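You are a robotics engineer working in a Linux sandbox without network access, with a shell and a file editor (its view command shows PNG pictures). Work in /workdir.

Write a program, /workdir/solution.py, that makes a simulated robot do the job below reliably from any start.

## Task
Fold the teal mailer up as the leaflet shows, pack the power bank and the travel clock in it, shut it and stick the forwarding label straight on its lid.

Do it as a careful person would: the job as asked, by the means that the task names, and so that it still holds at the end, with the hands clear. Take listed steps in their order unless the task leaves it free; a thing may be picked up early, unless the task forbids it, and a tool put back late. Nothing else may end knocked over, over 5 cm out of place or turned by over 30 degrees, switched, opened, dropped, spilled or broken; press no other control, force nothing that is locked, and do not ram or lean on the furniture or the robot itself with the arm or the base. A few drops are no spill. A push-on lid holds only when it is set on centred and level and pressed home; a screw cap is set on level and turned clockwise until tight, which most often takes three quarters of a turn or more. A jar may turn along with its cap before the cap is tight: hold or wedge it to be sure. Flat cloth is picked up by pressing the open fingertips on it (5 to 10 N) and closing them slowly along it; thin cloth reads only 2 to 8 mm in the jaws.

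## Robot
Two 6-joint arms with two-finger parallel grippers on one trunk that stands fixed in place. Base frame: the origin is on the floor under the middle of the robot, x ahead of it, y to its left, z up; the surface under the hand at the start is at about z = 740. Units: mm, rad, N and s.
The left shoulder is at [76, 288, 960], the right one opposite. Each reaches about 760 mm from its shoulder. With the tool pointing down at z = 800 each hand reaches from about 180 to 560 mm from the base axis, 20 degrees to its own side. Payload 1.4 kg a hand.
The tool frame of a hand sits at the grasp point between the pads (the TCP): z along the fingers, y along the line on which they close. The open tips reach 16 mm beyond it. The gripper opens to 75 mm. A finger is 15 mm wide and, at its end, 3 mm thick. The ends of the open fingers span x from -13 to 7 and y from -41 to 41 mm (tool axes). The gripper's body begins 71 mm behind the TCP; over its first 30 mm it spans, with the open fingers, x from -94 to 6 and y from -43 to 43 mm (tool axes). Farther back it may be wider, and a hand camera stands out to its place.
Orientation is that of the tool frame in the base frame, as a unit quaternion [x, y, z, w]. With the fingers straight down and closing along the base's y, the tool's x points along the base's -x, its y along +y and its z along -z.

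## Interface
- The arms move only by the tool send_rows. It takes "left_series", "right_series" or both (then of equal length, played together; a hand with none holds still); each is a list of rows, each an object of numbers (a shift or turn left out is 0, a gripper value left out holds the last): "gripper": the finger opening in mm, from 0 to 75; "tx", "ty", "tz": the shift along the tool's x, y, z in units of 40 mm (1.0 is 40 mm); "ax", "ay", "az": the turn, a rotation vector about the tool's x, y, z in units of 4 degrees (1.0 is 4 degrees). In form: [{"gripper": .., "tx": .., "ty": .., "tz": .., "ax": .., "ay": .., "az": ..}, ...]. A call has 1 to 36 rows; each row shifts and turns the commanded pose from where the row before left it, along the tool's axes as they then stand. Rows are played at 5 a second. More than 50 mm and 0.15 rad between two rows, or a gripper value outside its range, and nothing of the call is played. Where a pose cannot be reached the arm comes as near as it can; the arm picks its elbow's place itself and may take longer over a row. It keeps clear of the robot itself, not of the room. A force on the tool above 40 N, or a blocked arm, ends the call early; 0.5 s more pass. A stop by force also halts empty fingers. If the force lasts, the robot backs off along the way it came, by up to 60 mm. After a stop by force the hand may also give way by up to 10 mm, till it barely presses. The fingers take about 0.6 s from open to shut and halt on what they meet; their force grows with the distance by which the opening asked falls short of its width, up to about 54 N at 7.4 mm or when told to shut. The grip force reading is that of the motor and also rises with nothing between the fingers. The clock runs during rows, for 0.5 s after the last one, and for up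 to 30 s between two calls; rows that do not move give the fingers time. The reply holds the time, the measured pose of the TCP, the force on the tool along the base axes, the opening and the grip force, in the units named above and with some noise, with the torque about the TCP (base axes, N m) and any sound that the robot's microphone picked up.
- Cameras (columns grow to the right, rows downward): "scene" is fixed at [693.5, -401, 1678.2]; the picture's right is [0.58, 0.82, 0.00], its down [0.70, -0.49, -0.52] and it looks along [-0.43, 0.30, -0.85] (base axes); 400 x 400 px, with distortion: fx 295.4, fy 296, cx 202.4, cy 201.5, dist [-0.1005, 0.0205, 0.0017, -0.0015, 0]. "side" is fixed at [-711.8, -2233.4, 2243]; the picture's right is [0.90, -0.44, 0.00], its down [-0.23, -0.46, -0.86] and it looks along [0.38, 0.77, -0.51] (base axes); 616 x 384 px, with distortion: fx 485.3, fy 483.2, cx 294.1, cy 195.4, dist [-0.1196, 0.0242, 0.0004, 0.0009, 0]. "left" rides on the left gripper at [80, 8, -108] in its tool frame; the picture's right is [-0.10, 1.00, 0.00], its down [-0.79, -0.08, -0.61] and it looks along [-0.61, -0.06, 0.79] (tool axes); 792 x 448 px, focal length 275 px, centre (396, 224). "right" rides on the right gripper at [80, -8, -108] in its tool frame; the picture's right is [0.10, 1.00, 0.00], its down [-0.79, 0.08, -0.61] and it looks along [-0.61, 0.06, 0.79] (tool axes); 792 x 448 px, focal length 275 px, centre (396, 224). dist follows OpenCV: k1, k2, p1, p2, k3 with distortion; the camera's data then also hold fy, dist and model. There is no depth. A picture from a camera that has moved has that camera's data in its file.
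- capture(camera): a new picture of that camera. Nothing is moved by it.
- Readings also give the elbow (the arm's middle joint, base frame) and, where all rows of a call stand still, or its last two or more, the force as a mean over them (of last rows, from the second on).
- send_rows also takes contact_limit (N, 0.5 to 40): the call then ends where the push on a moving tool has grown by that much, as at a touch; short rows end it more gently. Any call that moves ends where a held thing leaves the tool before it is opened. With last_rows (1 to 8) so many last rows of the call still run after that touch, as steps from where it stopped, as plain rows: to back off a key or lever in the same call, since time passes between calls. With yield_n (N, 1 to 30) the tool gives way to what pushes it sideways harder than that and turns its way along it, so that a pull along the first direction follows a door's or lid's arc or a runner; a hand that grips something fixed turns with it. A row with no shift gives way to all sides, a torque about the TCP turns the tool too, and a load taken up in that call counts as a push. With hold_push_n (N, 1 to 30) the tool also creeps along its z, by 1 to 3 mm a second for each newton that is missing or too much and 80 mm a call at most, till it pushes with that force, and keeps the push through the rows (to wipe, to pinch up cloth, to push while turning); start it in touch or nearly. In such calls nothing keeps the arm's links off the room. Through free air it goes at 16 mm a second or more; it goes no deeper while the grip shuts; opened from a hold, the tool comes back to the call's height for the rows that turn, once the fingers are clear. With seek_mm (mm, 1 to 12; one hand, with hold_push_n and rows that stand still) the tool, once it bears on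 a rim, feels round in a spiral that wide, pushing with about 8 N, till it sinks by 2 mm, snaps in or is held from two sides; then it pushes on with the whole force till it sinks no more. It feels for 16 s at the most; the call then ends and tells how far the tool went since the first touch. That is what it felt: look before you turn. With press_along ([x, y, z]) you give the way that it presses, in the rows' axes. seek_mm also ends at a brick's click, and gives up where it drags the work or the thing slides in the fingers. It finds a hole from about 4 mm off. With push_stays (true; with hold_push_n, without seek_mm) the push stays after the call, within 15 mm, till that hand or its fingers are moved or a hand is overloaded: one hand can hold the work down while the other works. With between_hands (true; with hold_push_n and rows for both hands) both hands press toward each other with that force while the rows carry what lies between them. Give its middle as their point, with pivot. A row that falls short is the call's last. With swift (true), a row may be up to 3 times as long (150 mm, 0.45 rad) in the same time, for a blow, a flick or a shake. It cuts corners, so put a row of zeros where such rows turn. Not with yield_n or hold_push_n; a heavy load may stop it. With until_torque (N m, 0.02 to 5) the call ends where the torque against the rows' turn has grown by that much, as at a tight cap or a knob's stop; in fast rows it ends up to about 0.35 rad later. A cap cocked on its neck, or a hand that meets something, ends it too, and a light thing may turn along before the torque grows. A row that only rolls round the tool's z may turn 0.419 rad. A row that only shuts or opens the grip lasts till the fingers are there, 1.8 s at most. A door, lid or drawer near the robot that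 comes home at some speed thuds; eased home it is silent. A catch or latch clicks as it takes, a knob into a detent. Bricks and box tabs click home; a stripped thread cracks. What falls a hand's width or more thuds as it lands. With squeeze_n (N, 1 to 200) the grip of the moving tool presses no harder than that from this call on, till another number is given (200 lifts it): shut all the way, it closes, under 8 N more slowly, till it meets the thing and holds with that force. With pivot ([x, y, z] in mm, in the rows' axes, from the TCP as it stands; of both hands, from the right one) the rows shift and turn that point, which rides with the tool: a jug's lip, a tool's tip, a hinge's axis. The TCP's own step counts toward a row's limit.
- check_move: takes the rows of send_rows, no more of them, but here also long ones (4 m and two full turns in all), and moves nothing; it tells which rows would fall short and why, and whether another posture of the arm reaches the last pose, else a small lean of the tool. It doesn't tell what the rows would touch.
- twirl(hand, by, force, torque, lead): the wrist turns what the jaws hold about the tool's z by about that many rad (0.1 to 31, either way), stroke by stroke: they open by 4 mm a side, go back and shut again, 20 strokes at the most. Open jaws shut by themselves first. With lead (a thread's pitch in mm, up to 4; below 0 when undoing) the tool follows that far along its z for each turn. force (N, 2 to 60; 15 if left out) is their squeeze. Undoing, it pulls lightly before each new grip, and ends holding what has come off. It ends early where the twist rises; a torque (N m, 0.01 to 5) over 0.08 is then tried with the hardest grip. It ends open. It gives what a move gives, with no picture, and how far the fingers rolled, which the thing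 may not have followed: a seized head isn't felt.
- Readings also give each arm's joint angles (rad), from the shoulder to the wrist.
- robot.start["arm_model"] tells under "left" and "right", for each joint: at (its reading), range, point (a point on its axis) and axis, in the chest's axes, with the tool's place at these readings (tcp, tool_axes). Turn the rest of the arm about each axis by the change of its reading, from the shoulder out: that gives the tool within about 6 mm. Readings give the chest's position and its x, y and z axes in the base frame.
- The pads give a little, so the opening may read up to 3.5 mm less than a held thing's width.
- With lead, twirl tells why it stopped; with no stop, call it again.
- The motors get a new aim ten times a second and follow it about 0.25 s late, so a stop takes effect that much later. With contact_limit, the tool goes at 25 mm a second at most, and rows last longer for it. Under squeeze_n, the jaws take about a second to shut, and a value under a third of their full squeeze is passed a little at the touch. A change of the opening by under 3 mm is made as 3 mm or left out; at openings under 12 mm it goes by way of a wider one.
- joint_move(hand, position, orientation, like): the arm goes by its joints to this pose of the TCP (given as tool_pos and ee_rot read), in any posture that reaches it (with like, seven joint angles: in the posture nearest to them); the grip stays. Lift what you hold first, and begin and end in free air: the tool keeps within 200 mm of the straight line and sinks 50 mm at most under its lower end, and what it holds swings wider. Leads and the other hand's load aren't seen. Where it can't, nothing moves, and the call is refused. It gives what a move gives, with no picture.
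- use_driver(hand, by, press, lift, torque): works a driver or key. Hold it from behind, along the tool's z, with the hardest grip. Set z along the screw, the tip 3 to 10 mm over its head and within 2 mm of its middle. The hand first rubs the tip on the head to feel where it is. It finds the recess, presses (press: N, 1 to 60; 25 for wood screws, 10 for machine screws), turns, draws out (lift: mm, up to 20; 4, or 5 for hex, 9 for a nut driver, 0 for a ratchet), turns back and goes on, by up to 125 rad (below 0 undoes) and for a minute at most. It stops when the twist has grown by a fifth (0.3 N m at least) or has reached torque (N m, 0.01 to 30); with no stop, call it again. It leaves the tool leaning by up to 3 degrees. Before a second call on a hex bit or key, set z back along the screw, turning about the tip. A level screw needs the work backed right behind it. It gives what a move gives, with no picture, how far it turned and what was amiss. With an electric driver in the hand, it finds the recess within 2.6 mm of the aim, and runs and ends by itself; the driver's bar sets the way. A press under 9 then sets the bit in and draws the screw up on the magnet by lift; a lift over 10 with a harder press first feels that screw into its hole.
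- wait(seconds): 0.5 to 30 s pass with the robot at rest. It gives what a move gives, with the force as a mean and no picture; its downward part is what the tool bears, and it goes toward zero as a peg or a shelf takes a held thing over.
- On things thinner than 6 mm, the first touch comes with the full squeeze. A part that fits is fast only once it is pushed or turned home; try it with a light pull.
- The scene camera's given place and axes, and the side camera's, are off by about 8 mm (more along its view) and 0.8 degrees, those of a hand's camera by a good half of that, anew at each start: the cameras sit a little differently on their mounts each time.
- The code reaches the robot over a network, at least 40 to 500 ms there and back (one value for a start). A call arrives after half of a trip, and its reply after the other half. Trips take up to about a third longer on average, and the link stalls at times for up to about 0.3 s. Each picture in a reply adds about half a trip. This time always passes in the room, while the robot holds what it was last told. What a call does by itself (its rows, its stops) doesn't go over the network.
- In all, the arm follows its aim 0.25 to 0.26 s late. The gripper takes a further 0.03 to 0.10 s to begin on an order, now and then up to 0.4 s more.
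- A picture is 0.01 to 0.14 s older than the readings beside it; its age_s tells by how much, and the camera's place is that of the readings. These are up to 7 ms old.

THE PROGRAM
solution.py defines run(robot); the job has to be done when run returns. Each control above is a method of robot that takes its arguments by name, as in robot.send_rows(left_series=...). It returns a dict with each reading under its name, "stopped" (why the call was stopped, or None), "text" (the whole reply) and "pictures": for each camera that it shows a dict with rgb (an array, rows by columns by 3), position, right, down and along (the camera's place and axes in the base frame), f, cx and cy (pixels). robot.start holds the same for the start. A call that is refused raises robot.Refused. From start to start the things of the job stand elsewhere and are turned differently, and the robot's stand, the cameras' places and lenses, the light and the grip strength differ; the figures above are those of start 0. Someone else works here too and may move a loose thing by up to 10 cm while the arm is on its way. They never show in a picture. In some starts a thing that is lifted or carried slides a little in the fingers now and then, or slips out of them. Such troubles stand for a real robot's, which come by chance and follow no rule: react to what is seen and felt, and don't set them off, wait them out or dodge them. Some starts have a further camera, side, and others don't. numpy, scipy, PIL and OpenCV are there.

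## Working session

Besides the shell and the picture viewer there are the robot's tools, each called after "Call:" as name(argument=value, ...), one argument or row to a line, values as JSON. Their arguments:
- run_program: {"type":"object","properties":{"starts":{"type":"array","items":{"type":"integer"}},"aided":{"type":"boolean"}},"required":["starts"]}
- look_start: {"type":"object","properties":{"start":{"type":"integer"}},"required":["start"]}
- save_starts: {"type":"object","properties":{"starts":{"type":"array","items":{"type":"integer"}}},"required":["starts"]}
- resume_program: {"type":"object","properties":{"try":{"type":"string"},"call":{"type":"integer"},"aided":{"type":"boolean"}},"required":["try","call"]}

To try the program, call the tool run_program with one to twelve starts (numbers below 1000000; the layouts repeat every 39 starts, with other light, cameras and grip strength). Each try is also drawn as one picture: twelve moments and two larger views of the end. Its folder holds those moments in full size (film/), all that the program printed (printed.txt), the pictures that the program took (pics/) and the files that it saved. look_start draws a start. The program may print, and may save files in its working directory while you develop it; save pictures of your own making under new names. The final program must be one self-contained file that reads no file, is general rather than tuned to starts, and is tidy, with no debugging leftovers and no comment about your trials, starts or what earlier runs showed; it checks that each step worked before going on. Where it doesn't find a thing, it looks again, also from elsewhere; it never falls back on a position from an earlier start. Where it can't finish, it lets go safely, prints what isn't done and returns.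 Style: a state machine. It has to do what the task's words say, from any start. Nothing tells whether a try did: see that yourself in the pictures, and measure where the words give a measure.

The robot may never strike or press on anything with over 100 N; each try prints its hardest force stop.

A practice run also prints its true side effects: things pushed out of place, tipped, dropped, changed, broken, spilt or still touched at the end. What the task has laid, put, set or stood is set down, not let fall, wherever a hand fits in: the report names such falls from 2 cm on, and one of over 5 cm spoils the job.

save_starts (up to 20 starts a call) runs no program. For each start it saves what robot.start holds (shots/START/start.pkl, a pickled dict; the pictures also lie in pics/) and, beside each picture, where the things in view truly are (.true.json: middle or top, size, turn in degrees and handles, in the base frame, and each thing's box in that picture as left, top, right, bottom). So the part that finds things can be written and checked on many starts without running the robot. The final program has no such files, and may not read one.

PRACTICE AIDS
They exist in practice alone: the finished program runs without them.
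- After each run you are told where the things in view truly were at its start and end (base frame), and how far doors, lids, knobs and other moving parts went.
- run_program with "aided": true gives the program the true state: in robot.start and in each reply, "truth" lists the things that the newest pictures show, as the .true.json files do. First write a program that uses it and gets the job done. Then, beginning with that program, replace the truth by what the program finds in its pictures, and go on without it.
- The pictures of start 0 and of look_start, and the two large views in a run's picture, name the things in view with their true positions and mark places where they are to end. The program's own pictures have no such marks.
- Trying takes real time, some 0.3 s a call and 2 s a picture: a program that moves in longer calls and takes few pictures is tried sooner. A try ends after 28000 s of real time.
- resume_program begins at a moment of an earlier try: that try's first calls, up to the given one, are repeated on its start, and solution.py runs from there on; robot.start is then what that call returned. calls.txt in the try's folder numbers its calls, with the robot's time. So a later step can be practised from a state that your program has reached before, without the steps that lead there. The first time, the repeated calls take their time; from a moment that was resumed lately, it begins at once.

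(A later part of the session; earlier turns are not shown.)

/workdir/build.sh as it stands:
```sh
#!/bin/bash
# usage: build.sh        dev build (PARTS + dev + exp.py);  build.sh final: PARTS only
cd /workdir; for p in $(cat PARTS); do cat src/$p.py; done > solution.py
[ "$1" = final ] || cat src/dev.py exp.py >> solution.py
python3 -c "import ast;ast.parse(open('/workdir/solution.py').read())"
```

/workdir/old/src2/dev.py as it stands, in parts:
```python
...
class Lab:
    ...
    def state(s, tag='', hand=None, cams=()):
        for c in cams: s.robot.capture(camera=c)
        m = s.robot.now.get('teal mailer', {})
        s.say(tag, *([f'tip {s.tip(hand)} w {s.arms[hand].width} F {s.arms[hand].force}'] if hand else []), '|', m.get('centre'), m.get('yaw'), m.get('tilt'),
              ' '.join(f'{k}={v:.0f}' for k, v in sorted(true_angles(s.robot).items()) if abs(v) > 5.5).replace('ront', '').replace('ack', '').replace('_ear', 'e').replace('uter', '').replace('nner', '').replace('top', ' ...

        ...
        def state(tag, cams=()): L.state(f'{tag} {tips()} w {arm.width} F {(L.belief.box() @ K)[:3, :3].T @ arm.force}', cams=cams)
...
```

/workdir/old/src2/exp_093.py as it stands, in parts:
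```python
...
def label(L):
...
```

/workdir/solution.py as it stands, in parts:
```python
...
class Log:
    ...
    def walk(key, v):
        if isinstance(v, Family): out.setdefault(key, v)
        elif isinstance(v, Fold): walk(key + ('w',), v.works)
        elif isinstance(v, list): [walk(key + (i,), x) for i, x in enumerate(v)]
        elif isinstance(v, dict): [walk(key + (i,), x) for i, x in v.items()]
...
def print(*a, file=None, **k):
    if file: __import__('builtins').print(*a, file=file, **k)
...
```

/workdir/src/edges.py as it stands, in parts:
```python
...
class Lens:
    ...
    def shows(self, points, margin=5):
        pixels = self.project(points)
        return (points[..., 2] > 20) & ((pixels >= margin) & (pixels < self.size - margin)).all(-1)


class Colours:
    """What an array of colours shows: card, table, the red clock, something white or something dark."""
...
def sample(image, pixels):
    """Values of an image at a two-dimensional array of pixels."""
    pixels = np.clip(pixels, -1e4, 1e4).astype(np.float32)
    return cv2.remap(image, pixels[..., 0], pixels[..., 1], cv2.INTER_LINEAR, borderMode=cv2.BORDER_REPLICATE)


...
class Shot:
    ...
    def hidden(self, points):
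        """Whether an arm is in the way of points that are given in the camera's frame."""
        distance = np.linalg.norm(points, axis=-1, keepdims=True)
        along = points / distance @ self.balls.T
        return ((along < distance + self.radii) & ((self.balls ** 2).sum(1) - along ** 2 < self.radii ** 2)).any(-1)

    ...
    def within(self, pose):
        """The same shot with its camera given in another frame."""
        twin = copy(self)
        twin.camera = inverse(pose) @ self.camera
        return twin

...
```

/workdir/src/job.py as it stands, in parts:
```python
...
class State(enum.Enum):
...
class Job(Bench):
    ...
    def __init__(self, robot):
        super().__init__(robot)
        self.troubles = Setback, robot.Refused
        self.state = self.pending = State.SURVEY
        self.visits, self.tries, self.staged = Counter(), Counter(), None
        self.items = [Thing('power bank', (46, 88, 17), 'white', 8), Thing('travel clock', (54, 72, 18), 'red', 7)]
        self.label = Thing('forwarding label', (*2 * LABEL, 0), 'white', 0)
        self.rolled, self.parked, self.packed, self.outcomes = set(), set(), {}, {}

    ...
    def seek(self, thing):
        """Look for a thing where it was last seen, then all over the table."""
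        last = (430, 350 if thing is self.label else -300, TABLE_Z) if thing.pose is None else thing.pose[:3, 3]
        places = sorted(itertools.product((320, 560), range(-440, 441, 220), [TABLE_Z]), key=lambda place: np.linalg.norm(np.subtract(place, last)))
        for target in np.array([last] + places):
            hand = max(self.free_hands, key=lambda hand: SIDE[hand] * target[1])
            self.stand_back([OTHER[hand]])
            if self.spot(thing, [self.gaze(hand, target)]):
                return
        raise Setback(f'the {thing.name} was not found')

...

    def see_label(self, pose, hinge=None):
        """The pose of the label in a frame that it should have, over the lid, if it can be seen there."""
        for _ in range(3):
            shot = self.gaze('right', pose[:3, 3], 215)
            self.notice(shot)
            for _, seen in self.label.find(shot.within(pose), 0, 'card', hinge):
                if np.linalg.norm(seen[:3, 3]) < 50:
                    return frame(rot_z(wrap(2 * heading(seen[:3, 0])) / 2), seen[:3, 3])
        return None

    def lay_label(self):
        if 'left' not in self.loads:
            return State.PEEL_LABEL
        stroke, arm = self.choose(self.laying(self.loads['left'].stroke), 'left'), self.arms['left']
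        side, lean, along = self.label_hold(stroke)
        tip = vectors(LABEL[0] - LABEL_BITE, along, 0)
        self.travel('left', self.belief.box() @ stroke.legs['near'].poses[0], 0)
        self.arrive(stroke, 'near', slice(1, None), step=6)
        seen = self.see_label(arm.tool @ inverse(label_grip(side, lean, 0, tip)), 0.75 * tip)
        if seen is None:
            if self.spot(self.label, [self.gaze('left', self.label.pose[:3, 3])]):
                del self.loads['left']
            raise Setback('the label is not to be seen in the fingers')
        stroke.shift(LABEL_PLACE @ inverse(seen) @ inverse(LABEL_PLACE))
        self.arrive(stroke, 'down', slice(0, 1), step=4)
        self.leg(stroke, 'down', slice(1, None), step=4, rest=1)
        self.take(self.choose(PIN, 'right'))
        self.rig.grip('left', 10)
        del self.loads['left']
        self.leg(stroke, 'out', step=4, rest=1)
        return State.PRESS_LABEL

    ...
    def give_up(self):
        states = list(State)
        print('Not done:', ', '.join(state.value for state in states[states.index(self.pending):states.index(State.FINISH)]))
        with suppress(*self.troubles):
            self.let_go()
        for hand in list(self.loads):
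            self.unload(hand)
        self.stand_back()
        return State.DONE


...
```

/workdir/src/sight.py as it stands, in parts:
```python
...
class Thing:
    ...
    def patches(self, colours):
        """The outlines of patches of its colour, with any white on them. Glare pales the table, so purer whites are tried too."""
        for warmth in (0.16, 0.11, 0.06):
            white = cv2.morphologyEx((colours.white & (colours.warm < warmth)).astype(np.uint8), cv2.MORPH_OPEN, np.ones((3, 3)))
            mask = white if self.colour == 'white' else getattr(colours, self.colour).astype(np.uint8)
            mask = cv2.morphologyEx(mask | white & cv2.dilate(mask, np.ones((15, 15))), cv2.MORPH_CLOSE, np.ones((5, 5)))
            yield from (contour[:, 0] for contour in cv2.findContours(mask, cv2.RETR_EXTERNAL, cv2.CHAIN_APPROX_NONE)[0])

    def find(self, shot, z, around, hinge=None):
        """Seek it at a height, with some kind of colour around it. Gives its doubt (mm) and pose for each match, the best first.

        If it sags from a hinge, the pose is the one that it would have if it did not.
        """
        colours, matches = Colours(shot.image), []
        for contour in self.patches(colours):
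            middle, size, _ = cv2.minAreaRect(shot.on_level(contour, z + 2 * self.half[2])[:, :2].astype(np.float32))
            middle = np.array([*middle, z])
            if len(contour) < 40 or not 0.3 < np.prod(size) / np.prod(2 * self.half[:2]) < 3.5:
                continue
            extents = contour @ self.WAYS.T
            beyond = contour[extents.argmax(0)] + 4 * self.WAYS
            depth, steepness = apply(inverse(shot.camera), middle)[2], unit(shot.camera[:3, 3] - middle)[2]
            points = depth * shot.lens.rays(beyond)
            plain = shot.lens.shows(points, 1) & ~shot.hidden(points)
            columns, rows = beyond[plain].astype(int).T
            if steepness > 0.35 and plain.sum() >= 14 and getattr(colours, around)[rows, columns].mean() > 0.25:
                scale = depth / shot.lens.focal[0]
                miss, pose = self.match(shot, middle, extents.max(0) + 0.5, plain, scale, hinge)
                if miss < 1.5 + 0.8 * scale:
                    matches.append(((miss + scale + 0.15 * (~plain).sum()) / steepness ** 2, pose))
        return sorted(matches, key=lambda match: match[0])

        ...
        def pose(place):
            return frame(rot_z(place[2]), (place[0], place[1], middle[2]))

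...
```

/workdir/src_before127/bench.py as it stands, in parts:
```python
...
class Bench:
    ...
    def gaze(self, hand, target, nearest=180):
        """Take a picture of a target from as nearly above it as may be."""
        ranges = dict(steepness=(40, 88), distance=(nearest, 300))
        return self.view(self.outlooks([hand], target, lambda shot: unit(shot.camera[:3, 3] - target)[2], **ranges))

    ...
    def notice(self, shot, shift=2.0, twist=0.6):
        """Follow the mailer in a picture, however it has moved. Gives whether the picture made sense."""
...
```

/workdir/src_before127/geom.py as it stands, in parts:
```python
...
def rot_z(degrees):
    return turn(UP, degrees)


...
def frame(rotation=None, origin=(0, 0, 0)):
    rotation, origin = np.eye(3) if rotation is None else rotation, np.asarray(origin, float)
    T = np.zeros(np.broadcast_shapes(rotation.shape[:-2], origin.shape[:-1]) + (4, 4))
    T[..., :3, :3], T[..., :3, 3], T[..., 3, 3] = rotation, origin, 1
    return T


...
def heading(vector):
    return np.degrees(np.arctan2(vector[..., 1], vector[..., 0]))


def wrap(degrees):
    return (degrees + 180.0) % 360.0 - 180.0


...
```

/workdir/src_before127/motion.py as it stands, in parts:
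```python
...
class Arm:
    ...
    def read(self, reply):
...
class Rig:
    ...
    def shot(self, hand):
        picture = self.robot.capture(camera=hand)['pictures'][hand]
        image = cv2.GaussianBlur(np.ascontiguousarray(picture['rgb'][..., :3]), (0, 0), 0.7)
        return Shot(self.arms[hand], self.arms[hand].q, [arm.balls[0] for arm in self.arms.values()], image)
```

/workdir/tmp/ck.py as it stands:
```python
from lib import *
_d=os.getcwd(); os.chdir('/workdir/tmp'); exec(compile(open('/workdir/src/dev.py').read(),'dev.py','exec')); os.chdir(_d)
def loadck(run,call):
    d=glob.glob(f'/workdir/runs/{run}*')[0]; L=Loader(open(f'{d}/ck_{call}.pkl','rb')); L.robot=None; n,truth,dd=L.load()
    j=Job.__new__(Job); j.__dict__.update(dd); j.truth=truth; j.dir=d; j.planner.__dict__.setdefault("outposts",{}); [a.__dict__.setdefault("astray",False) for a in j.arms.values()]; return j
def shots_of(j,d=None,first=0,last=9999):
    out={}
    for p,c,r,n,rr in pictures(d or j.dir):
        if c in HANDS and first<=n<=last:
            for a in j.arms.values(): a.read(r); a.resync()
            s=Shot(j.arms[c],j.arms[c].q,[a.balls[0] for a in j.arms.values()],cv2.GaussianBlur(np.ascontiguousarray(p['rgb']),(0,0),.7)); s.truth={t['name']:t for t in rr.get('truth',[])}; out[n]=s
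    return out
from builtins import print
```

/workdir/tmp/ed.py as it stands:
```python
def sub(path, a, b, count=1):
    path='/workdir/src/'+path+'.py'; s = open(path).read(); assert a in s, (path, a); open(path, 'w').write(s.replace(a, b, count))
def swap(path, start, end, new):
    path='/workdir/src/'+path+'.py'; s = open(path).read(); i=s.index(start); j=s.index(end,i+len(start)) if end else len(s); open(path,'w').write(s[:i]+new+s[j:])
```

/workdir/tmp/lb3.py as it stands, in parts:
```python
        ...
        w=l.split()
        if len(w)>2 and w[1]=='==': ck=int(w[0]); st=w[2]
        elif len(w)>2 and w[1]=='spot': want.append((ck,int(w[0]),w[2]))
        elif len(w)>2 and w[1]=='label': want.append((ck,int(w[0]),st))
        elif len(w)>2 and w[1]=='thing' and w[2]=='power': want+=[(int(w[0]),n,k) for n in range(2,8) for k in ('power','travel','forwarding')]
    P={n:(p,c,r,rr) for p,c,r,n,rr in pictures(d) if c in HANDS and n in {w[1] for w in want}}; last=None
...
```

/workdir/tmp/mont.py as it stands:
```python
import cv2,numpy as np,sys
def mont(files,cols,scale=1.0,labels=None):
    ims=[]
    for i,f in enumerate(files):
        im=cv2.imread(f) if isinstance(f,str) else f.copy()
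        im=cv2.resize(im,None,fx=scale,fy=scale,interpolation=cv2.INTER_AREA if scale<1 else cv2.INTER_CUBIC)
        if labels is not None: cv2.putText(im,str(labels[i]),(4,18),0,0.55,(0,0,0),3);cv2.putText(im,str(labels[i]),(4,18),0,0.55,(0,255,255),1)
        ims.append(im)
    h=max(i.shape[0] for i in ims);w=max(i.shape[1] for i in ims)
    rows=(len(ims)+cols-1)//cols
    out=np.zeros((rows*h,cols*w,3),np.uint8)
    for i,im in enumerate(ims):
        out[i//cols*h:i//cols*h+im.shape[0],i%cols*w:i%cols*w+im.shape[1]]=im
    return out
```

```bash
cd /workdir/tmp; export OMP_NUM_THREADS=1; python3 - <<'E'
from ed import *
sub('sight',"""        If it sags from a hinge, the pose is the one that it would have if it did not.
        \"\"\"
        colours, matches = Colours(shot.image), []
""","""        If it sags from a hinge between dark fingers, the pose is the one that it would have if it did not.
        \"\"\"
        colours, matches = Colours(shot.image), []
        fingers = cv2.dilate(cv2.erode(np.uint8(colours.dark & (hinge is not None)), np.ones((7, 7))), np.ones((15, 15)))
""")
sub('sight',"plain = shot.lens.shows(points, 1) & ~shot.hidden(points)\n            columns","plain = shot.lens.shows(points, 1) & ~shot.hidden(points) & (sample(fingers, beyond[None])[0] == 0)\n            columns")
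E
python3 lb2.py | grep -v "miss [0-9][0-9]" | tail -32
python3 - <<'E'
s=open('lb3.py').read()
s=s.replace("want+=[(int(w[0]),n,k) for n in range(2,8) for k in ('power','travel','forwarding')]","pass").replace("        if len(w)>2 and w[1]=='==': ck=int(w[0]); st=w[2]","        if len(w)>2 and w[1]=='==':\n            ck=int(w[0]); st=w[2]\n            if st=='RAISE_EAR' and not any(x[1]==2 for x in want): want+=[(ck,n,k) for n in range(2,10) for k in ('power','travel','forwarding')]")
open('lb3.py','w').write(s)
E
(timeout 500 python3 lb3.py 127 > f1.txt 2>&1 & timeout 500 python3 lb3.py 126 > f2.txt 2>&1; wait); cat f1.txt f2.txt
```

```text
127_start135 845
     match plain 24 miss 0.56 bar 2.15 [303.6 372. ] -32.2
     match plain 24 miss 0.50 bar 2.15 [304.1 371.7] 147.9
127_start135 871
     match plain 14 miss 0.20 bar 2.26 [-0.9 -2.7] -0.4
     match plain 14 miss 0.28 bar 2.26 [-0.5 -2.3] 0.1
127_start135 873
     match plain 18 miss 0.36 bar 2.13 [-5.2 -5.5] -1.8
     match plain 18 miss 0.35 bar 2.13 [-5.3 -5.1] -1.6
     match plain 18 miss 0.35 bar 2.13 [-5.4 -4.9] -1.3
127_start135 875
127_start155 841
     match plain 19 miss 1.43 bar 2.12 [ 2.6 -1.2] -0.7
     match plain 19 miss 1.51 bar 2.12 [ 2.1 -1.3] -0.9
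     match plain 23 miss 3.25 bar 2.12 [-5.   4.1] -6.3
127_start155 843
     match plain 20 miss 1.42 bar 2.21 [0.5 1.1] 1.0
     match plain 20 miss 1.42 bar 2.21 [0.5 1.1] 1.0
     match plain 24 miss 6.48 bar 2.21 [-14.7  14.7] -9.4
127_start155 845
     match plain 20 miss 1.68 bar 2.13 [0.4 1.8] 1.5
     match plain 20 miss 1.68 bar 2.13 [0.9 1.7] 2.6
     match plain 24 miss 5.23 bar 2.13 [-5.1 46.7] 4.4
127_start161 698
     match plain 15 miss 0.80 bar 2.08 [-0.1 -2.7] 4.2
     match plain 15 miss 0.67 bar 2.08 [-0.9 -2.9] 4.0
127_start161 700
     match plain 20 miss 1.40 bar 2.10 [-3.8 -0.9] 4.5
     match plain 20 miss 1.40 bar 2.10 [-3.8 -0.9] 4.5
127_start161 702
     match plain 18 miss 0.39 bar 2.07 [ 0.3 -5.2] 1.6
     match plain 18 miss 0.39 bar 2.07 [ 0.3 -5.2] 1.6
130 2 forwarding 4.7 [336.8 372.3] 28.3 -> NO
130 752 LAY_LABEL 3.8 [-4.2 -4.6] -2.0 -> 3.7 [-4.5 -3.8] 0.2
135 803 forwarding NO -> 1.2 [303.5 371.5] -32.0
135 805 forwarding NO -> 1.5 [303.1 372.3] -31.5
135 845 forwarding NO -> 1.3 [304.1 371.7] -32.1
136 35 power NO -> 3.4 [ 575.3 -170.6] -84.6
136 805 LAY_LABEL 4.4 [-7.9  4. ] 1.2 -> 3.0 [-2.6  0.6] -0.2
137 49 power 3.9 [ 563.9 -289.2] 2.6 -> 2.4 [ 564.8 -291.5] 3.6
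137 809 LAY_LABEL 5.1 [ 3.7 -1.3] 1.3 -> 3.7 [ 5.1 -1.9] -0.8
142 2 forwarding NO -> 9.5 [510.3 337.9] -5.1
142 37 power 3.3 [ 542.4 -223.3] 50.3 -> 1.8 [ 543.7 -224.8] 52.1
142 748 LAY_LABEL NO -> 5.1 [2.1 0.2] 0.6
143 6 forwarding 15.6 [398.  294.7] -4.4 -> 15.4 [397.4 295.4] -2.9
147 5 travel NO -> 12.7 [ 540.3 -265.9] -41.4
147 6 forwarding 21.9 [436.8 388.9] -13.1 -> 24.4 [437.2 391.8] -12.8
147 9 power 6.7 [ 673.3 -248.9] 61.1 -> 4.1 [ 672.6 -248.6] 64.7
147 768 LAY_LABEL 3.5 [ 0.3 -2.7] -2.7 -> 4.0 [-0.1 -0.5] 2.3
155 8 travel NO -> 19.2 [606.5 -91.7] -29.9
155 845 LAY_LABEL NO -> 3.8 [0.4 1.8] 1.5
155 865 LAY_LABEL 4.3 [-4.3  3.1] -3.6 -> 4.5 [0.3 0.1] -0.8
158 6 forwarding 14.8 [506.5 346.1] 35.0 -> 15.5 [507.2 346.5] 36.7
158 34 power 3.1 [ 544.9 -200.3] 9.5 -> 1.6 [ 544.5 -197.6] 8.6
158 39 power 3.8 [ 545.6 -200.4] 9.2 -> 2.3 [ 545.2 -196.5] 8.0
158 539 power NO -> 3.3 [ 524.5 -402.8] 65.4
158 784 LAY_LABEL 4.3 [-4.  -4.5] 0.8 -> 3.6 [-1.6 -3.6] -2.4
161 9 power NO -> 3.2 [ 564.1 -245.9] -22.0
161 35 power 5.3 [ 562.8 -241.4] -25.6 -> 3.9 [ 562.9 -243.9] -23.3
161 702 LAY_LABEL NO -> 2.7 [ 0.3 -5.2] 1.6
161 720 LAY_LABEL 4.0 [-3.7 -3.5] 2.1 -> 4.2 [-0.7 -5.3] 3.1
164 5 power 7.2 [ 515.1 -219.8] 34.9 -> 6.9 [ 513.5 -217.8] 35.3
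164 8 power 13.6 [ 520.2 -219. ] 36.6 -> 12.4 [ 520.6 -219. ] 34.1
164 9 power 7.2 [ 521.1 -217.9] 34.2 -> 6.0 [ 520.2 -216.1] 31.9
167 715 forwarding 1.5 [282.5 376.9] -6.4 -> NO
167 738 LAY_LABEL 3.8 [-2.7 -5.5] 6.1 -> 3.4 [-0.1 -8. ] 3.6
[(('FINISH', True, True), 12), (('LAY_LABEL', False, False), 1), (('LAY_LABEL', False, True), 3), (('LAY_LABEL', True, True), 11), (('forwarding', False, False), 56), (('forwarding', False, True), 4), (('forwarding', True, False), 2), (('forwarding', True, True), 38), (('power', False, False), 46), (('power', False, True), 3), (('power', True, True), 82), (('travel', False, False), 31), (('travel', False, True), 2), (('travel', True, True), 95)]
102 5 travel NO -> 6.3 [ 413.2 -293.1] 59.8
103 2 forwarding NO -> 9.1 [509.8 339. ] -4.8
103 3 power 4.8 [ 539.2 -216.5] 51.3 -> 3.2 [ 538.2 -216.4] 53.3
103 45 power 4.2 [ 541.3 -222.5] 51.8 -> 3.0 [ 543.6 -223.5] 51.9
108 2 forwarding NO -> 5.2 [441.5 392.2] -13.4
108 33 power NO -> 5.9 [ 671.4 -247.8] 64.1
108 78 power NO -> 5.9 [ 630.9 -229.7] 59.8
108 926 LAY_LABEL 4.4 [-9.2 -5. ] -0.6 -> NO
111 9 power 3.0 [ 403.9 -169.1] -58.8 -> 2.4 [ 403.7 -168.7] -57.3
111 709 LAY_LABEL 4.4 [-4.2 -1. ] -1.2 -> 3.9 [-0.1 -4. ] -1.0
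t67 40 power 6.4 [ 644.5 -228.2] 48.7 -> 7.1 [ 646.7 -230.4] 49.2
t81 785 LAY_LABEL 4.4 [-0.2 -1.3] -2.3 -> 4.7 [ 0.8 -1.6] 1.1
t86 533 power NO -> 3.4 [ 521.5 -405.7] 64.5
t89 898 LAY_LABEL 3.2 [-7.6 -8. ] 2.3 -> 3.5 [-5.1 -9.5] 3.0
t92 6 power 6.5 [ 536.4 -225.1] -58.7 -> 6.2 [ 535.9 -227.6] -54.6
t92 6 forwarding NO -> 20.7 [440.6 399.8] -23.9
t92 9 travel NO -> 1.5 [ 292.9 -253.5] -28.7
t96 8 power 17.1 [521.9 -88. ] -35.3 -> NO
t96 9 power 3.8 [ 491.6 -411.6] -63.5 -> 3.5 [ 491.5 -413. ] -60.9
t96 517 power NO -> 4.4 [ 487.7 -417.3] -61.6
[(('FINISH', True, True), 10), (('LAY_LABEL', True, False), 1), (('LAY_LABEL', True, True), 9), (('forwarding', False, False), 40), (('forwarding', False, True), 3), (('forwarding', True, True), 48), (('power', False, False), 52), (('power', False, True), 4), (('power', True, False), 1), (('power', True, True), 85), (('travel', False, False), 62), (('travel', False, True), 2), (('travel', True, True), 145)]
```

```bash
cd /workdir/tmp; export OMP_NUM_THREADS=1; python3 - <<'E'
from ed import *
sub('sight',"""        for warmth in (0.16, 0.11, 0.06):
            white = cv2.morphologyEx((colours.white & (colours.warm < warmth)).astype(np.uint8), cv2.MORPH_OPEN, np.ones((3, 3)))
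            mask = white if self.colour == 'white' else getattr(colours, self.colour).astype(np.uint8)
""","""        for warmth, speck in ((0.16, 1), (0.16, 3), (0.11, 3), (0.06, 3)):
            white = cv2.morphologyEx(np.uint8(colours.white & (colours.warm < warmth)), cv2.MORPH_OPEN, np.ones((speck, speck)))
            mask = white if self.colour == 'white' else np.uint8(getattr(colours, self.colour))
""")
sub('job',"np.array([last] + places)","np.array([last, last] + places)")
swap('job',"    def see_label(self","    def lay_label(self",'''    def see_label(self, pose, hinge=None):
        """The pose of the label in a frame that it should have, over the lid, from up to three views that show it there."""
        places = []
        for _ in range(5):
            shot = self.gaze('right', pose[:3, 3], 215)
            self.notice(shot)
            near = [seen for _, seen in self.label.find(shot.within(pose), 0, 'card', hinge) if np.linalg.norm(seen[:3, 3]) < 50]
            places += [(*seen[:2, 3], wrap(2 * heading(seen[:3, 0])) / 2) for seen in near[:1]]
            if len(places) == 3:
                break
        if not places:
            return None
        x, y, yaw = np.median(places, 0)
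        return frame(rot_z(yaw), (x, y, 0))

''')
E
python3 lb2.py | grep -c match; cd ..; cat src/geom.py src/model.py | head -150; grep -n "def roll" -A42 src/job.py | sed -n 22,80p
```

```text
39
import enum
import itertools
import re
from collections import Counter, namedtuple
from contextlib import contextmanager, suppress
from copy import copy

import cv2
import numpy as np
from scipy import ndimage
from scipy.optimize import least_squares, minimize
from scipy.sparse import csgraph, csr_matrix
from scipy.spatial.transform import Rotation
from scipy.stats import siegelslopes

TABLE_Z = 740.0
CARD = 2.8
HANDS = ('left', 'right')
SIDE = {'left': 1, 'right': -1}
OTHER = {'left': 'right', 'right': 'left'}
X, Y, UP = np.eye(3)


class Setback(Exception):
    """A step did not come out as it should."""


class NoRoom(Setback):
    """A step cannot be made as things stand."""


# ---------------------------------------------------------------- frames (4 x 4, singly or stacked)

def unit(v):
    v = np.asarray(v, float)
    return v / np.linalg.norm(v, axis=-1, keepdims=True)


def cross(a, b):
    a, b = np.asarray(a, float), np.asarray(b, float)
    return a[..., [1, 2, 0]] * b[..., [2, 0, 1]] - a[..., [2, 0, 1]] * b[..., [1, 2, 0]]


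def turn(axis, degrees):
    """Rotation matrices about axes."""
    skew = cross(np.eye(3), unit(axis)[..., None, :])
    angle = np.radians(degrees)[..., None, None]
    return np.eye(3) + np.sin(angle) * skew + (1 - np.cos(angle)) * (skew @ skew)


def rot_x(degrees):
    return turn(X, degrees)


def rot_y(degrees):
    return turn(Y, degrees)


def rot_z(degrees):
    return turn(UP, degrees)


def rot_exp(vector):
    return cv2.Rodrigues(np.asarray(vector, float))[0]


def rot_log(matrix):
    return Rotation.from_matrix(matrix).as_rotvec()


def frame(rotation=None, origin=(0, 0, 0)):
    rotation, origin = np.eye(3) if rotation is None else rotation, np.asarray(origin, float)
    T = np.zeros(np.broadcast_shapes(rotation.shape[:-2], origin.shape[:-1]) + (4, 4))
    T[..., :3, :3], T[..., :3, 3], T[..., 3, 3] = rotation, origin, 1
    return T


def rotate(R, vectors):
    return (R @ np.asarray(vectors, float)[..., None])[..., 0]


def inverse(T):
    R = np.swapaxes(T[..., :3, :3], -1, -2)
    return frame(R, -rotate(R, T[..., :3, 3]))


def apply(T, points):
    if T.ndim == 2:
        return np.asarray(points, float) @ T[:3, :3].T + T[:3, 3]
    return rotate(T[..., :3, :3], points) + T[..., :3, 3]


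def placed(R, place, point):
    """The frame with axes R that has its own point at a given place."""
    return frame(R, np.asarray(place, float) - rotate(R, point))


def backed(poses, distances):
    """Tool frames drawn back along their own fingers."""
    return poses @ frame(None, -np.reshape(distances, (-1, 1)) * UP)


def lifted(poses, heights):
    return frame(None, np.multiply.outer(heights, UP)) @ poses


def pointing(along, camera_side):
    """Tool axes with the fingers along one direction and the camera toward another."""
    z = unit(along)
    y = unit(cross(z, camera_side))
    return np.stack(np.broadcast_arrays(cross(y, z), y, z), -1)


def vectors(x, y, z):
    return np.stack(np.broadcast_arrays(x, y, z), -1).astype(float)


def sin(degrees):
    return np.sin(np.radians(degrees))


def cos(degrees):
    return np.cos(np.radians(degrees))


def heading(vector):
    return np.degrees(np.arctan2(vector[..., 1], vector[..., 0]))


def wrap(degrees):
    return (degrees + 180.0) % 360.0 - 180.0


def orthonormal(matrix):
    u, _, vt = np.linalg.svd(matrix)
    return u @ vt


def blend(A, B, t, point=(0, 0, 0)):
    """A frame part way from A to B; the given tool point goes in a straight line."""
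    R = A[:3, :3] @ rot_exp(t * rot_log(A[:3, :3].T @ B[:3, :3]))
    return placed(R, (1 - t) * apply(A, point) + t * apply(B, point), point)


def apart(A, B, point=(0, 0, 0)):
    """Distance (mm) and angle (degrees) between two frames."""
    angle = np.degrees(np.linalg.norm(rot_log(A[:3, :3].T @ B[:3, :3])))
    return np.linalg.norm(apply(A, point) - apply(B, point)), angle


339-    def nudge(self, stroke):
340-        self.approach(stroke)
341-        self.expect(back=87)
342-        self.leg(stroke, 'push', step=8, rest=2)
343-        self.leg(stroke, 'leave', step=6)
344-        self.look(stroke.hand)
345-        self.tries['back'] += 1
346-
347:    def roll(self, end, stroke):
348-        """Get a finger under a side, tilting the mailer if that side lies flat, and roll it in."""
349-        hand, near, panels = stroke.hand, stroke.legs['near'], side_panels(end)[:3]
350-        if self.lying(end):
351-            self.latest = stroke
352-            self.travel(hand, self.belief.box() @ near.poses[0], near.openings[0])
353-            self.look(hand)
354-            box, edge = self.belief.box(), -SIGN[end] * FLOOR_X * X
355-            self.steer(box @ placed(rot_y(-8 * SIGN[end]), edge, edge) @ inverse(box))
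356-            self.rig.move(hand, box @ backed(near.poses[1], [0, -30]), step=8, rest=2)
357-            self.bear()
358-            self.expect(**dict(zip(panels, (50, 10, 3))))
359-        else:
360-            self.approach(stroke)
361-        self.leg(stroke, 'up', step=8)
362-        self.follow(stroke, 'over')
363-        self.expect(**dict(zip(panels, (51, 53, 62))))
364-        for i in range(3):
365-            self.leg(stroke, 'down', slice(i, i + 1), step=5, rest=1)
366-        self.release()
367-        self.stand_back([OTHER[hand]])
368-        self.seat(stroke)
369-
370-    def seat(self, stroke):
371-        """Pinch a rolled side and rock it till its tabs click; pinching it aslant frees tabs that catch on the floor."""
372-        caught = True
373-        for _ in range(5):
374-            self.leg(stroke, 'wide' if caught else 'loose', step=5, angle=4, rest=1)
375-            self.rig.grip(stroke.hand, 0, rest=4, squeeze_n=30)
376-            self.leg(stroke, 'level', angle=2.5, rest=3)
377-            self.shut_on(stroke.hand, 6, 28)
378-            caught = self.arms[stroke.hand].width > 11
379-            if not caught and self.rig.clicks < 2:
380-                self.leg(stroke, 'seat', angle=2.5, rest=2)
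381-            self.leg(stroke, 'ease', rest=1)
382-            if self.rig.clicks >= 2:
383-                break
384-        self.leg(stroke, 'loose', step=5, angle=4, rest=1, squeeze_n=200)
385-        self.leg(stroke, 'leave')
386-        if self.rig.clicks < 2:
387-            raise Setback('the tabs did not click home')
388-
389-    # ---- packing
```

```bash
cd /workdir; ./build.sh final; python3 - <<'E'
import ast,re,collections
src=open('solution.py').read(); t=ast.parse(src)
names=set()
for n in ast.walk(t):
    if isinstance(n,(ast.FunctionDef,ast.ClassDef)): names.add(n.name)
    elif isinstance(n,ast.Name) and isinstance(n.ctx,ast.Store): names.add(n.id)
    elif isinstance(n,ast.Attribute) and isinstance(n.ctx,ast.Store): names.add(n.attr)
    elif isinstance(n,ast.alias): names.add(n.asname or n.name)
    elif isinstance(n,ast.arg): names.add(n.arg)
c=collections.Counter(re.findall(r'\w+',src))
print([n for n in sorted(names) if c[n]<2])
for f in ast.walk(t):
    if isinstance(f,ast.FunctionDef):
        st={n.id for n in ast.walk(f) if isinstance(n,ast.Name) and isinstance(n.ctx,ast.Store)}|{a.arg for a in f.args.args}
        ld={n.id for n in ast.walk(f) if isinstance(n,ast.Name) and isinstance(n.ctx,ast.Load)}
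        if st-ld-{'_','self','cls'}: print(f.name,st-ld-{'_','self','cls'})
L=src.split('\n'); print(len(L),sum(len(l)>140 for l in L),max(map(len,L)))
print([l for l in L if re.search(r'\b(start[s ]\d|trial|earlier|debug|TODO|truth|run \d)',l)])
print([l.strip() for l in L if '#' in l and '----' not in l])
E
sed -n 150,159p src/geom.py; cat src/kin.py src/repertoire.py
```

```text
['bend_tuck', 'curl_wings', 'finish', 'fold_back', 'fold_ears', 'fold_front', 'give_up', 'lay_label', 'pack', 'peel_label', 'press_label', 'raise_ear', 'raise_front', 'recover', 'roll_sides', 'survey']
3051 10 152
[]
['#', "# Box frame: origin in the middle of the floor panel, in the card's middle plane; x along the long side", '# (+x is the side named R), +y toward the lid, z up. Outlines are given as they lie in the flat blank.', '#', "# Most strokes are laid out in a crease's frame: x out along the unfolded panel, y along the crease, z the way", "# it folds. The fingers close across the crease. 'side' is the end of the crease that the camera faces, 'lean'", "# tilts the hand toward its camera, 'roll' tilts it the way the panel folds."]

def densify(start, goals, step, angle=5.0, point=(0, 0, 0)):
    """Frames, one a row, that lead from start through the goals."""
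    path = []
    for goal in goals:
        distance, twist = apart(start, goal, point)
        count = max(1, int(np.ceil(max(distance / step, twist / angle) - 1e-6)))
        path += [blend(start, goal, (i + 1) / count, point) for i in range(count)]
        start = goal


# ---------------------------------------------------------------- arm kinematics

JOINTS = [0, 1, 3, 4, 5, 6]
DOWN = np.diag([-1.0, 1.0, -1.0])
WRIST = np.array([-43.9, 0.0, -166.0])


class Chain:
    """The nominal chain of one arm, as the motors' readings describe it."""
    SHOULDER, UPPER, FOREARM, CROOK, KNUCKLE = 20.0, 264.0, 244.9, 60.0, 74.1

    def __init__(self, model, chest, side):
        self.side = side
        self.at = np.array(model['at'])[JOINTS]
        self.limits = np.array(model['range'])[JOINTS]
        self.points = apply(chest, np.array(model['point'])[JOINTS])
        self.axes = unit(np.array(model['axis'])[JOINTS] @ chest[:3, :3].T)
        self.tool = chest @ frame(orthonormal(np.array(model['tool_axes']).T), model['tcp'])
        self.foot = np.r_[self.points[0, :2], self.points[1, 2]]

    def forward(self, q):
        """Tool frame, joint points and joint axes."""
        turns = turn(self.axes, np.degrees(q - self.at))
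        R, t = np.eye(3), np.zeros(3)
        points, axes = np.empty((2,) + q.shape + (3,))
        for i in range(6):
            points[..., i, :], axes[..., i, :] = R @ self.points[i] + t, R @ self.axes[i]
            R = R @ turns[..., i, :, :]
            t = points[..., i, :] - R @ self.points[i]
        return frame(R, t) @ self.tool, points, axes

    def guess(self, goal):
        """Joint angles for tool frames in closed form, and how far the arm could still stretch (mm)."""
        x, z = goal[..., :3, 0], goal[..., :3, 2]
        wrist = apply(goal, WRIST) - self.foot
        swing = heading(wrist)
        radial, lateral = vectors(cos(swing), sin(swing), 0), vectors(-sin(swing), cos(swing), 0)
        pitch = np.arctan2((z * radial).sum(-1), z[..., 2]) % (2 * np.pi)
        tilt = np.arcsin(np.clip((z * lateral).sum(-1), -1, 1))
        out = (wrist * radial).sum(-1) - self.SHOULDER - self.KNUCKLE * np.sin(pitch)
        up = wrist[..., 2] - self.KNUCKLE * np.cos(pitch)
        span, lower = np.hypot(out, up), np.hypot(self.FOREARM, self.CROOK)
        elbow = np.arccos(np.clip((span ** 2 - self.UPPER ** 2 - lower ** 2) / (2 * self.UPPER * lower), -1, 1))
        shoulder = np.arctan2(out, up) - np.arctan2(lower * np.sin(elbow), self.UPPER + lower * np.cos(elbow))
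        elbow = elbow + np.arctan2(self.CROOK, self.FOREARM)
        unrolled = np.cos(pitch)[..., None] * radial - np.sin(pitch)[..., None] * UP
        roll = np.arctan2((cross(unrolled, x) * z).sum(-1), (unrolled * x).sum(-1))
        q = [-self.side * np.radians(swing), shoulder, elbow, pitch - shoulder - elbow,
             np.pi / 2 + self.side * tilt, -self.side * roll]
        return np.stack(q, -1), self.UPPER + lower - span

    def refine(self, goal, q):
        """Joint angles for tool frames, from angles that are nearly right."""
        for _ in range(3):
            T, points, axes = self.forward(q)
            twist = cross(np.swapaxes(T[..., :3, :3], -1, -2), np.swapaxes(goal[..., :3, :3], -1, -2)).sum(-2) / 2
            error = np.concatenate([goal[..., :3, 3] - T[..., :3, 3], 200 * twist], -1)
            J = np.concatenate([cross(axes, T[..., None, :3, 3] - points), 200 * axes], -1)
            q = q + np.linalg.solve(J @ np.swapaxes(J, -1, -2) + 20 * np.eye(6), J @ error[..., None])[..., 0]
        return q


def camera_mount(side):
    """The hand camera's nominal frame in the tool frame; side is +1 for the left hand."""
    axes = [[-0.0975 * side, 0.9952, 0], [-0.7867, -0.077 * side, -0.6125], [-0.6095, -0.06 * side, 0.7905]]
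    return frame(orthonormal(np.array(axes).T), [80, 7.9 * side, -107.8])


class ArmModel:
    """Where the tool and its camera truly are, given the motors' angles and the arm's error terms.

    The terms: base shift and tilt (6), joint zeros (6), sag per unit load (6), play (6), camera mount (6).
    """
    SIZE = 30
    MEAN = np.r_[0, 0, -2, 0, -0.5, 0, np.zeros(6), 0, 0.03, 0.21, 0.46, 0.45, 0,
                 -0.17, -0.06, -0.02, 0, -0.08, -0.02, np.zeros(6)]
    SPREAD = np.r_[3, 3, 5, 0.6, 0.6, 0.3, 2.5, 1.5, 1.5, 3, 2, 2, 0.01, 0.05, 0.1, 0.25, 0.25, 0.01,
                   np.full(6, 0.06), 4, 4, 9, 0.5, 0.5, 0.5]
    USUAL_LOAD = np.array([0, 8, 5, 0, 0, 0])
    MASSES = np.triu(np.tile([1.3, 1.0, 0.45, 0.4, 0.7], (6, 1)), -1)
    STIFFNESS = np.array([55, 70, 70, 22, 12, 12.0])
    SHUNNED = np.array([0, 0, 0, 3, 6, 0])

    def __init__(self, chain):
        self.chain = chain
        self.mount = camera_mount(chain.side)
        self.terms = self.MEAN.copy()

    def load(self, q):
        """Gravity's torque on each joint beyond the usual (N m), from rough link masses."""
        T, points, axes = self.chain.forward(q)
        hand = apply(T, (-40, 0, -100))[..., None, :]
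        centres = np.concatenate([(points[..., 1:5, :] + points[..., 2:6, :]) / 2, hand], -2)
        lever = self.MASSES @ centres - self.MASSES.sum(1)[:, None] * points
        return 0.00981 * cross(lever, axes)[..., 2] - self.USUAL_LOAD

    def friction(self, q):
        """How far each joint must be urged before it moves."""
        return np.radians((0.33, 0.15, 0.15, 0.45, 0.62, 0.5) + (0, 0.115, 0.11, 0.2, 0, 0) * np.abs(self.load(q) + self.USUAL_LOAD))

    def base(self, terms):
        return placed(rot_exp(np.radians(terms[3:6])), self.chain.points[0] + terms[:3], self.chain.points[0])

    def bend(self, terms, load, lean):
        return np.radians(terms[6:12] + terms[12:18] * load + terms[18:24] * lean)

    def links(self, q, lean=0.0):
        """The true tool frame, joint points and joint axes."""
        base = self.base(self.terms)
        T, points, axes = self.chain.forward(q + self.bend(self.terms, self.load(q), lean))
        return base @ T, apply(base, points), axes @ base[:3, :3].T

    def true_mount(self, terms):
        return self.mount @ frame(rot_exp(np.radians(terms[27:30])), terms[24:27])

    def camera(self, terms, q, load, lean):
        """The camera's frame, and its shift and turn (base axes) per unit of each term."""
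        base = self.base(terms)
        T, points, axes = self.chain.forward(q + self.bend(terms, load, lean))
        C = base @ T @ self.true_mount(terms)
        points, axes = apply(base, points), axes @ base[:3, :3].T

        def turns(about, through):
            return np.radians(np.r_[cross(about, C[:3, 3] - through).T, about.T])
        joints = turns(axes, points)
        return C, np.c_[np.eye(6, 3), turns(np.eye(3), points[0]), joints, joints * load, joints * lean,
                        np.r_[C[:3, :3], np.zeros((3, 3))], turns(C[:3, :3].T, C[:3, 3])]

    def solve(self, goal, exact=True):
        """Motor angles that bring the tool truly to these frames, and the margin to the arm's limits (degrees)."""
        goal = inverse(self.base(self.terms)) @ goal
        links, stretch = self.chain.guess(goal)
        q = links - self.bend(self.terms, 0.0, 0.0)
        if exact:
            q = self.chain.refine(goal, links) - self.bend(self.terms, self.load(q), 0.0)
        return q, np.min([self.spare(q), self.spare(links), (stretch - 14) / 2], 0)

    def spare(self, q):
        return (np.degrees(np.minimum(q - self.chain.limits[:, 0], self.chain.limits[:, 1] - q)) - self.SHUNNED).min(-1)

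    def strain(self, q, force, point):
        """How far the soft joints must be urged beyond their angles to bear with a force at a tool point."""
        T, points, axes = self.chain.forward(q)
        return rotate(cross(axes, apply(T, point)[..., None, :] - points), force) / 1000 / self.STIFFNESS


# ---------------------------------------------------------------- the folds: strokes, holds and stations

class Fold:
    """Strokes for one piece of work, holds for the other hand, stations (hand, x, y, yaw), and the room that will do."""

    def __init__(self, works, holds, *stations, ample=9.0, hands=HANDS):
        self.works, self.holds, self.stations, self.ample, self.hands = works, holds, stations, ample, hands


def station(end, x, y, yaw):
    """A station for the right hand at the R end, or its mirror image for the left hand at the L end."""
    return ('right', x, y, yaw) if end == 'R' else ('left', x, -y, -180 - yaw)


BOTH, ROUND = (1, -1), range(0, 360, 30)
FLAT = ['floor'] + [name + end for name in ('outer', 'top', 'inner') for end in SIGN]
FIRST_EAR, FLAT_PLACE = 'front_earL', (400, -40, -119)
UPRIGHT = 88.5

DRAGS = [Family(press_stroke(BLANK.names, push=6.0), x=[x], y=[y], facing=ROUND, lean=(5, 20))
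         for x, y in ((-180, 0), (-120, 0), (-45, 0), (45, 0), (120, 0), (180, 0), (0, -20), (-40, 90), (40, 90), (-45, 175), (45, 175), (0, 245))]
FLAP_HOLD = [Family(press_stroke(FLAT, opening=50.0, push=10.0), x=(80, 120), y=[0], facing=ROUND, lean=(10, 25))]
FRONT_CLAMP = [Family(clamp_stroke('front', 7.0, UPRIGHT), side=BOTH, lean=(0, 15, 30, 42), along=(-40, -22, 22, 40))]
SIDE_CLAMP = {end: [Family(clamp_stroke('outer' + end, 9.0), side=BOTH, lean=(15, 30, 45, 55), along=(-20, 0, 20))] for end in SIGN}
TRAY_CLAMP = FRONT_CLAMP + SIDE_CLAMP['R'] + SIDE_CLAMP['L']

RAISE_EAR = Fold([Family(pinch_stroke(FIRST_EAR), side=BOTH, lean=(0, 10, 20), along=[78])], [], ('left', *FLAT_PLACE))
RAISE_FRONT = Fold([Family(wall_stroke(FIRST_EAR, 104, 52), side=[1], lean=[40], along=[98], slope=[45], middle=[0], last=[0])],
                   FLAP_HOLD, ('left', *FLAT_PLACE))
FOLD_FRONT = Fold([Family(flap_stroke('front'), side=BOTH, lean=(20, 30, 40, 50), along=(-50, -25, 25, 50))], [], ('right', *FLAT_PLACE), ample=7)
RAISE_BACK, FOLD_BACK = (Fold([Family(wall_stroke('back_ear' + end, *angles, aloft=True), side=[-s], lean=range(-38, -13, 6), along=[100 * s],
                                      slope=[50], middle=[0], last=[-25]) for end, s in SIGN.items()],
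                              FRONT_CLAMP, ('right', 430, 10, -123), ample=4.5) for angles in ((108, 52), (156, 92)))
NUDGE = Fold([Family(nudge_stroke(end), lean=(20, 35, 50, 60), slope=(50, 65, 80, 90), twist=ROUND) for end in SIGN], FRONT_CLAMP,
             *(station(end, 420, 20, yaw) for end in SIGN for yaw in (-90, -120)), ample=6)
FOLD_EAR, FLATTEN, ROLL, CURL = {}, {}, {}, {}
for END, S in SIGN.items():
    FOLD_EAR['back_ear' + END] = Fold(
        [Family(poke_stroke('back_ear' + END, 160, sink=0.5), up=[S], along=(76 * S, 82 * S), lean=(35, 45, 55),
                twist=S * np.array([90, 120, 270, 300]), first=(-20, -5, 10), last=(15, 30))], FRONT_CLAMP, station(END, 420, 20, -122), ample=4.5)
    FOLD_EAR['front_ear' + END] = Fold(
        [Family(poke_stroke('front_ear' + END, 156), up=BOTH, along=[-90 * S], lean=(20, 32, 45, 58), twist=ROUND,
                first=(-35, -20, -5), last=(15, 30, 45))], FRONT_CLAMP, station(END, 420, 20, -106))
    FLATTEN[END] = Fold([Family(flatten_stroke('wing' + END), side=BOTH, lean=range(-45, 46, 15), along=[185 * S], slope=(0, 20, 40))],
                        FRONT_CLAMP, station(END, 420, 20, -90), station(END, 420, 20, -122))
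    ROLL[END] = Fold([Family(roll_stroke(END), side=BOTH, lean=(10, 20, 30), along=(-15, 0, 15))], FRONT_CLAMP, station(END, 420, 20, -90))
    CURL[END] = Fold([Family(curl_stroke('wing' + END), side=BOTH, lean=(-50, -35, -20, 0, 20, 35, 50), along=[165 * S],
                             first=(-35, -20, 0), last=(0, 12))], SIDE_CLAMP['L' if END == 'R' else 'R'], station(END, 430, 0, -130), ample=4.5)
BEND_TUCK = Fold([Family(tuck_stroke(), side=BOTH, lean=range(-45, 46, 15), along=(-25, 0, 25), slope=(3, 15, 30), back=(10, 20, 30, 40))],
                 TRAY_CLAMP, station('L', 430, 10, -133), station('R', 430, 10, -133))
SHUTTING_PLACE = 'right', 420, -30, -130
SHUT = Fold([Family(close_stroke(), side=BOTH, lean=range(-30, 31, 15), along=(-25, 0, 25))], [], SHUTTING_PLACE)
PRESS_LID = Fold([Family(press_stroke(BLANK.names, WALL, 40.0, 12.0), x=[0], y=[-38], facing=ROUND, lean=(0, 15, 30))], [], SHUTTING_PLACE)

SLOT, PACKING_PLACE, PACKING_LEANS = 28.5, ('right', 420, 20, -92), (30, 35)
LEVEL_GRIP = dict(facing=BOTH, tilt=(0, 5, -5), skew=(0, 10, -10), along=[0])
ANY_GRIP = dict(facing=BOTH, lean=(-10, 10, 25, 35, 45, 52), tilt=(0, 5, -5, 10, -10), skew=range(-27, 28, 9), along=(0, 15, -15))
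PARKING = np.array(list(itertools.product(range(290, 531, 40), range(-520, -279, 30), [TABLE_Z])))

LABEL_HOLD = 'side', 'lean', 'along'
LABEL_GRIP = dict(side=BOTH, lean=range(-60, 61, 10), slope=(25, 35, 45, 55, 62, 68, 73), along=(42, -42))
PIN, *DABS = ([Family(press_stroke(BLANK.names, WALL), x=[LABEL_PLACE[0, 3] + x], y=[LABEL_PLACE[1, 3] + y], facing=ROUND, lean=(0, 15, 30, 45))]
              for x, y in ((0, 12), (0, -24), (-40, -24), (40, -24), (40, 24), (-40, 24)))
```

```bash
cd /workdir/tmp; python3 - <<'E'
from ed import *
sub('geom','import enum\n','''"""Fold a card mailer, pack a power bank and a travel clock in it, shut it and label it.

The mailer is modelled as hinged panels. Its place, its crease angles and the errors of both arms are fitted to the edges
that the hand cameras see. A planner picks for each fold a place, a hold and a stroke that have room, and the state machine
Job, at the end of the file, works through the steps and checks each one before it goes on.
"""
import enum
''')
sub('job',"self.troubles = Setback, robot.Refused","self.troubles = Setback, robot.Refused, ValueError")
sub('job',"""        states = list(State)
        print('Not done:', ', '.join(state.value for state in states[states.index(self.pending):states.index(State.FINISH)]))""","""        states = list(State)
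        print('Not done:', ', '.join(state.value for state in states[states.index(self.pending):states.index(State.RECOVER)]))""")
E
cd ..; ./build.sh final; awk 'length>136 {print FILENAME":"FNR": "$0}' src/{geom,kin,model,body,edges,estimate,sight,motion,plan,strokes,repertoire,bench,job}.py
```

```text
src/strokes.py:338:             'over': on_tuck(lid + np.linspace(0, give - 2, 5), np.linspace(tuck, 96, 5), inward=[0, 1.5, 3.5, 5, 5], down=[0, 0.5, 0.5, 0, -0.5]),
src/strokes.py:342:             'press': on_lid([71, 74, 82, 92, 92], [58, 72, 80, 80, 80], [span, span + 6, 72, 72, 72], inward=[1.5, 0, 0, 0, 0], down=[3, 3.5, 4, 5, 8]),
src/repertoire.py:23:          for x, y in ((-180, 0), (-120, 0), (-45, 0), (45, 0), (120, 0), (180, 0), (0, -20), (-40, 90), (40, 90), (-45, 175), (45, 175), (0, 245))]
src/repertoire.py:32: FOLD_FRONT = Fold([Family(flap_stroke('front'), side=BOTH, lean=(20, 30, 40, 50), along=(-50, -25, 25, 50))], [], ('right', *FLAT_PLACE), ample=7)
src/repertoire.py:33: RAISE_BACK, FOLD_BACK = (Fold([Family(wall_stroke('back_ear' + end, *angles, aloft=True), side=[-s], lean=range(-38, -13, 6), along=[100 * s],
src/repertoire.py:42:                 twist=S * np.array([90, 120, 270, 300]), first=(-20, -5, 10), last=(15, 30))], FRONT_CLAMP, station(END, 420, 20, -122), ample=4.5)
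src/repertoire.py:48:     ROLL[END] = Fold([Family(roll_stroke(END), side=BOTH, lean=(10, 20, 30), along=(-15, 0, 15))], FRONT_CLAMP, station(END, 420, 20, -90))
src/repertoire.py:50:                              first=(-35, -20, 0), last=(0, 12))], SIDE_CLAMP['L' if END == 'R' else 'R'], station(END, 430, 0, -130), ample=4.5)
src/repertoire.py:51: BEND_TUCK = Fold([Family(tuck_stroke(), side=BOTH, lean=range(-45, 46, 15), along=(-25, 0, 25), slope=(3, 15, 30), back=(10, 20, 30, 40))],
src/repertoire.py:55: PRESS_LID = Fold([Family(press_stroke(BLANK.names, WALL, 40.0, 12.0), x=[0], y=[-38], facing=ROUND, lean=(0, 15, 30))], [], SHUTTING_PLACE)
src/repertoire.py:64: PIN, *DABS = ([Family(press_stroke(BLANK.names, WALL), x=[LABEL_PLACE[0, 3] + x], y=[LABEL_PLACE[1, 3] + y], facing=ROUND, lean=(0, 15, 30, 45))]
src/bench.py:280:             forces = leg.forces[-1] - friction * leg.forces[-1, 2] * steps / np.maximum(np.linalg.norm(steps, axis=1, keepdims=True), 1.5)
src/job.py:175:         places = sorted(itertools.product((320, 560), range(-440, 441, 220), [TABLE_Z]), key=lambda place: np.linalg.norm(np.subtract(place, last)))
src/job.py:577:         for stroke in self.planner.strokes([Family(peel_stroke(edge), **LABEL_GRIP)], self.belief.box(), shape, ['left'], count=40, limit=400):
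```

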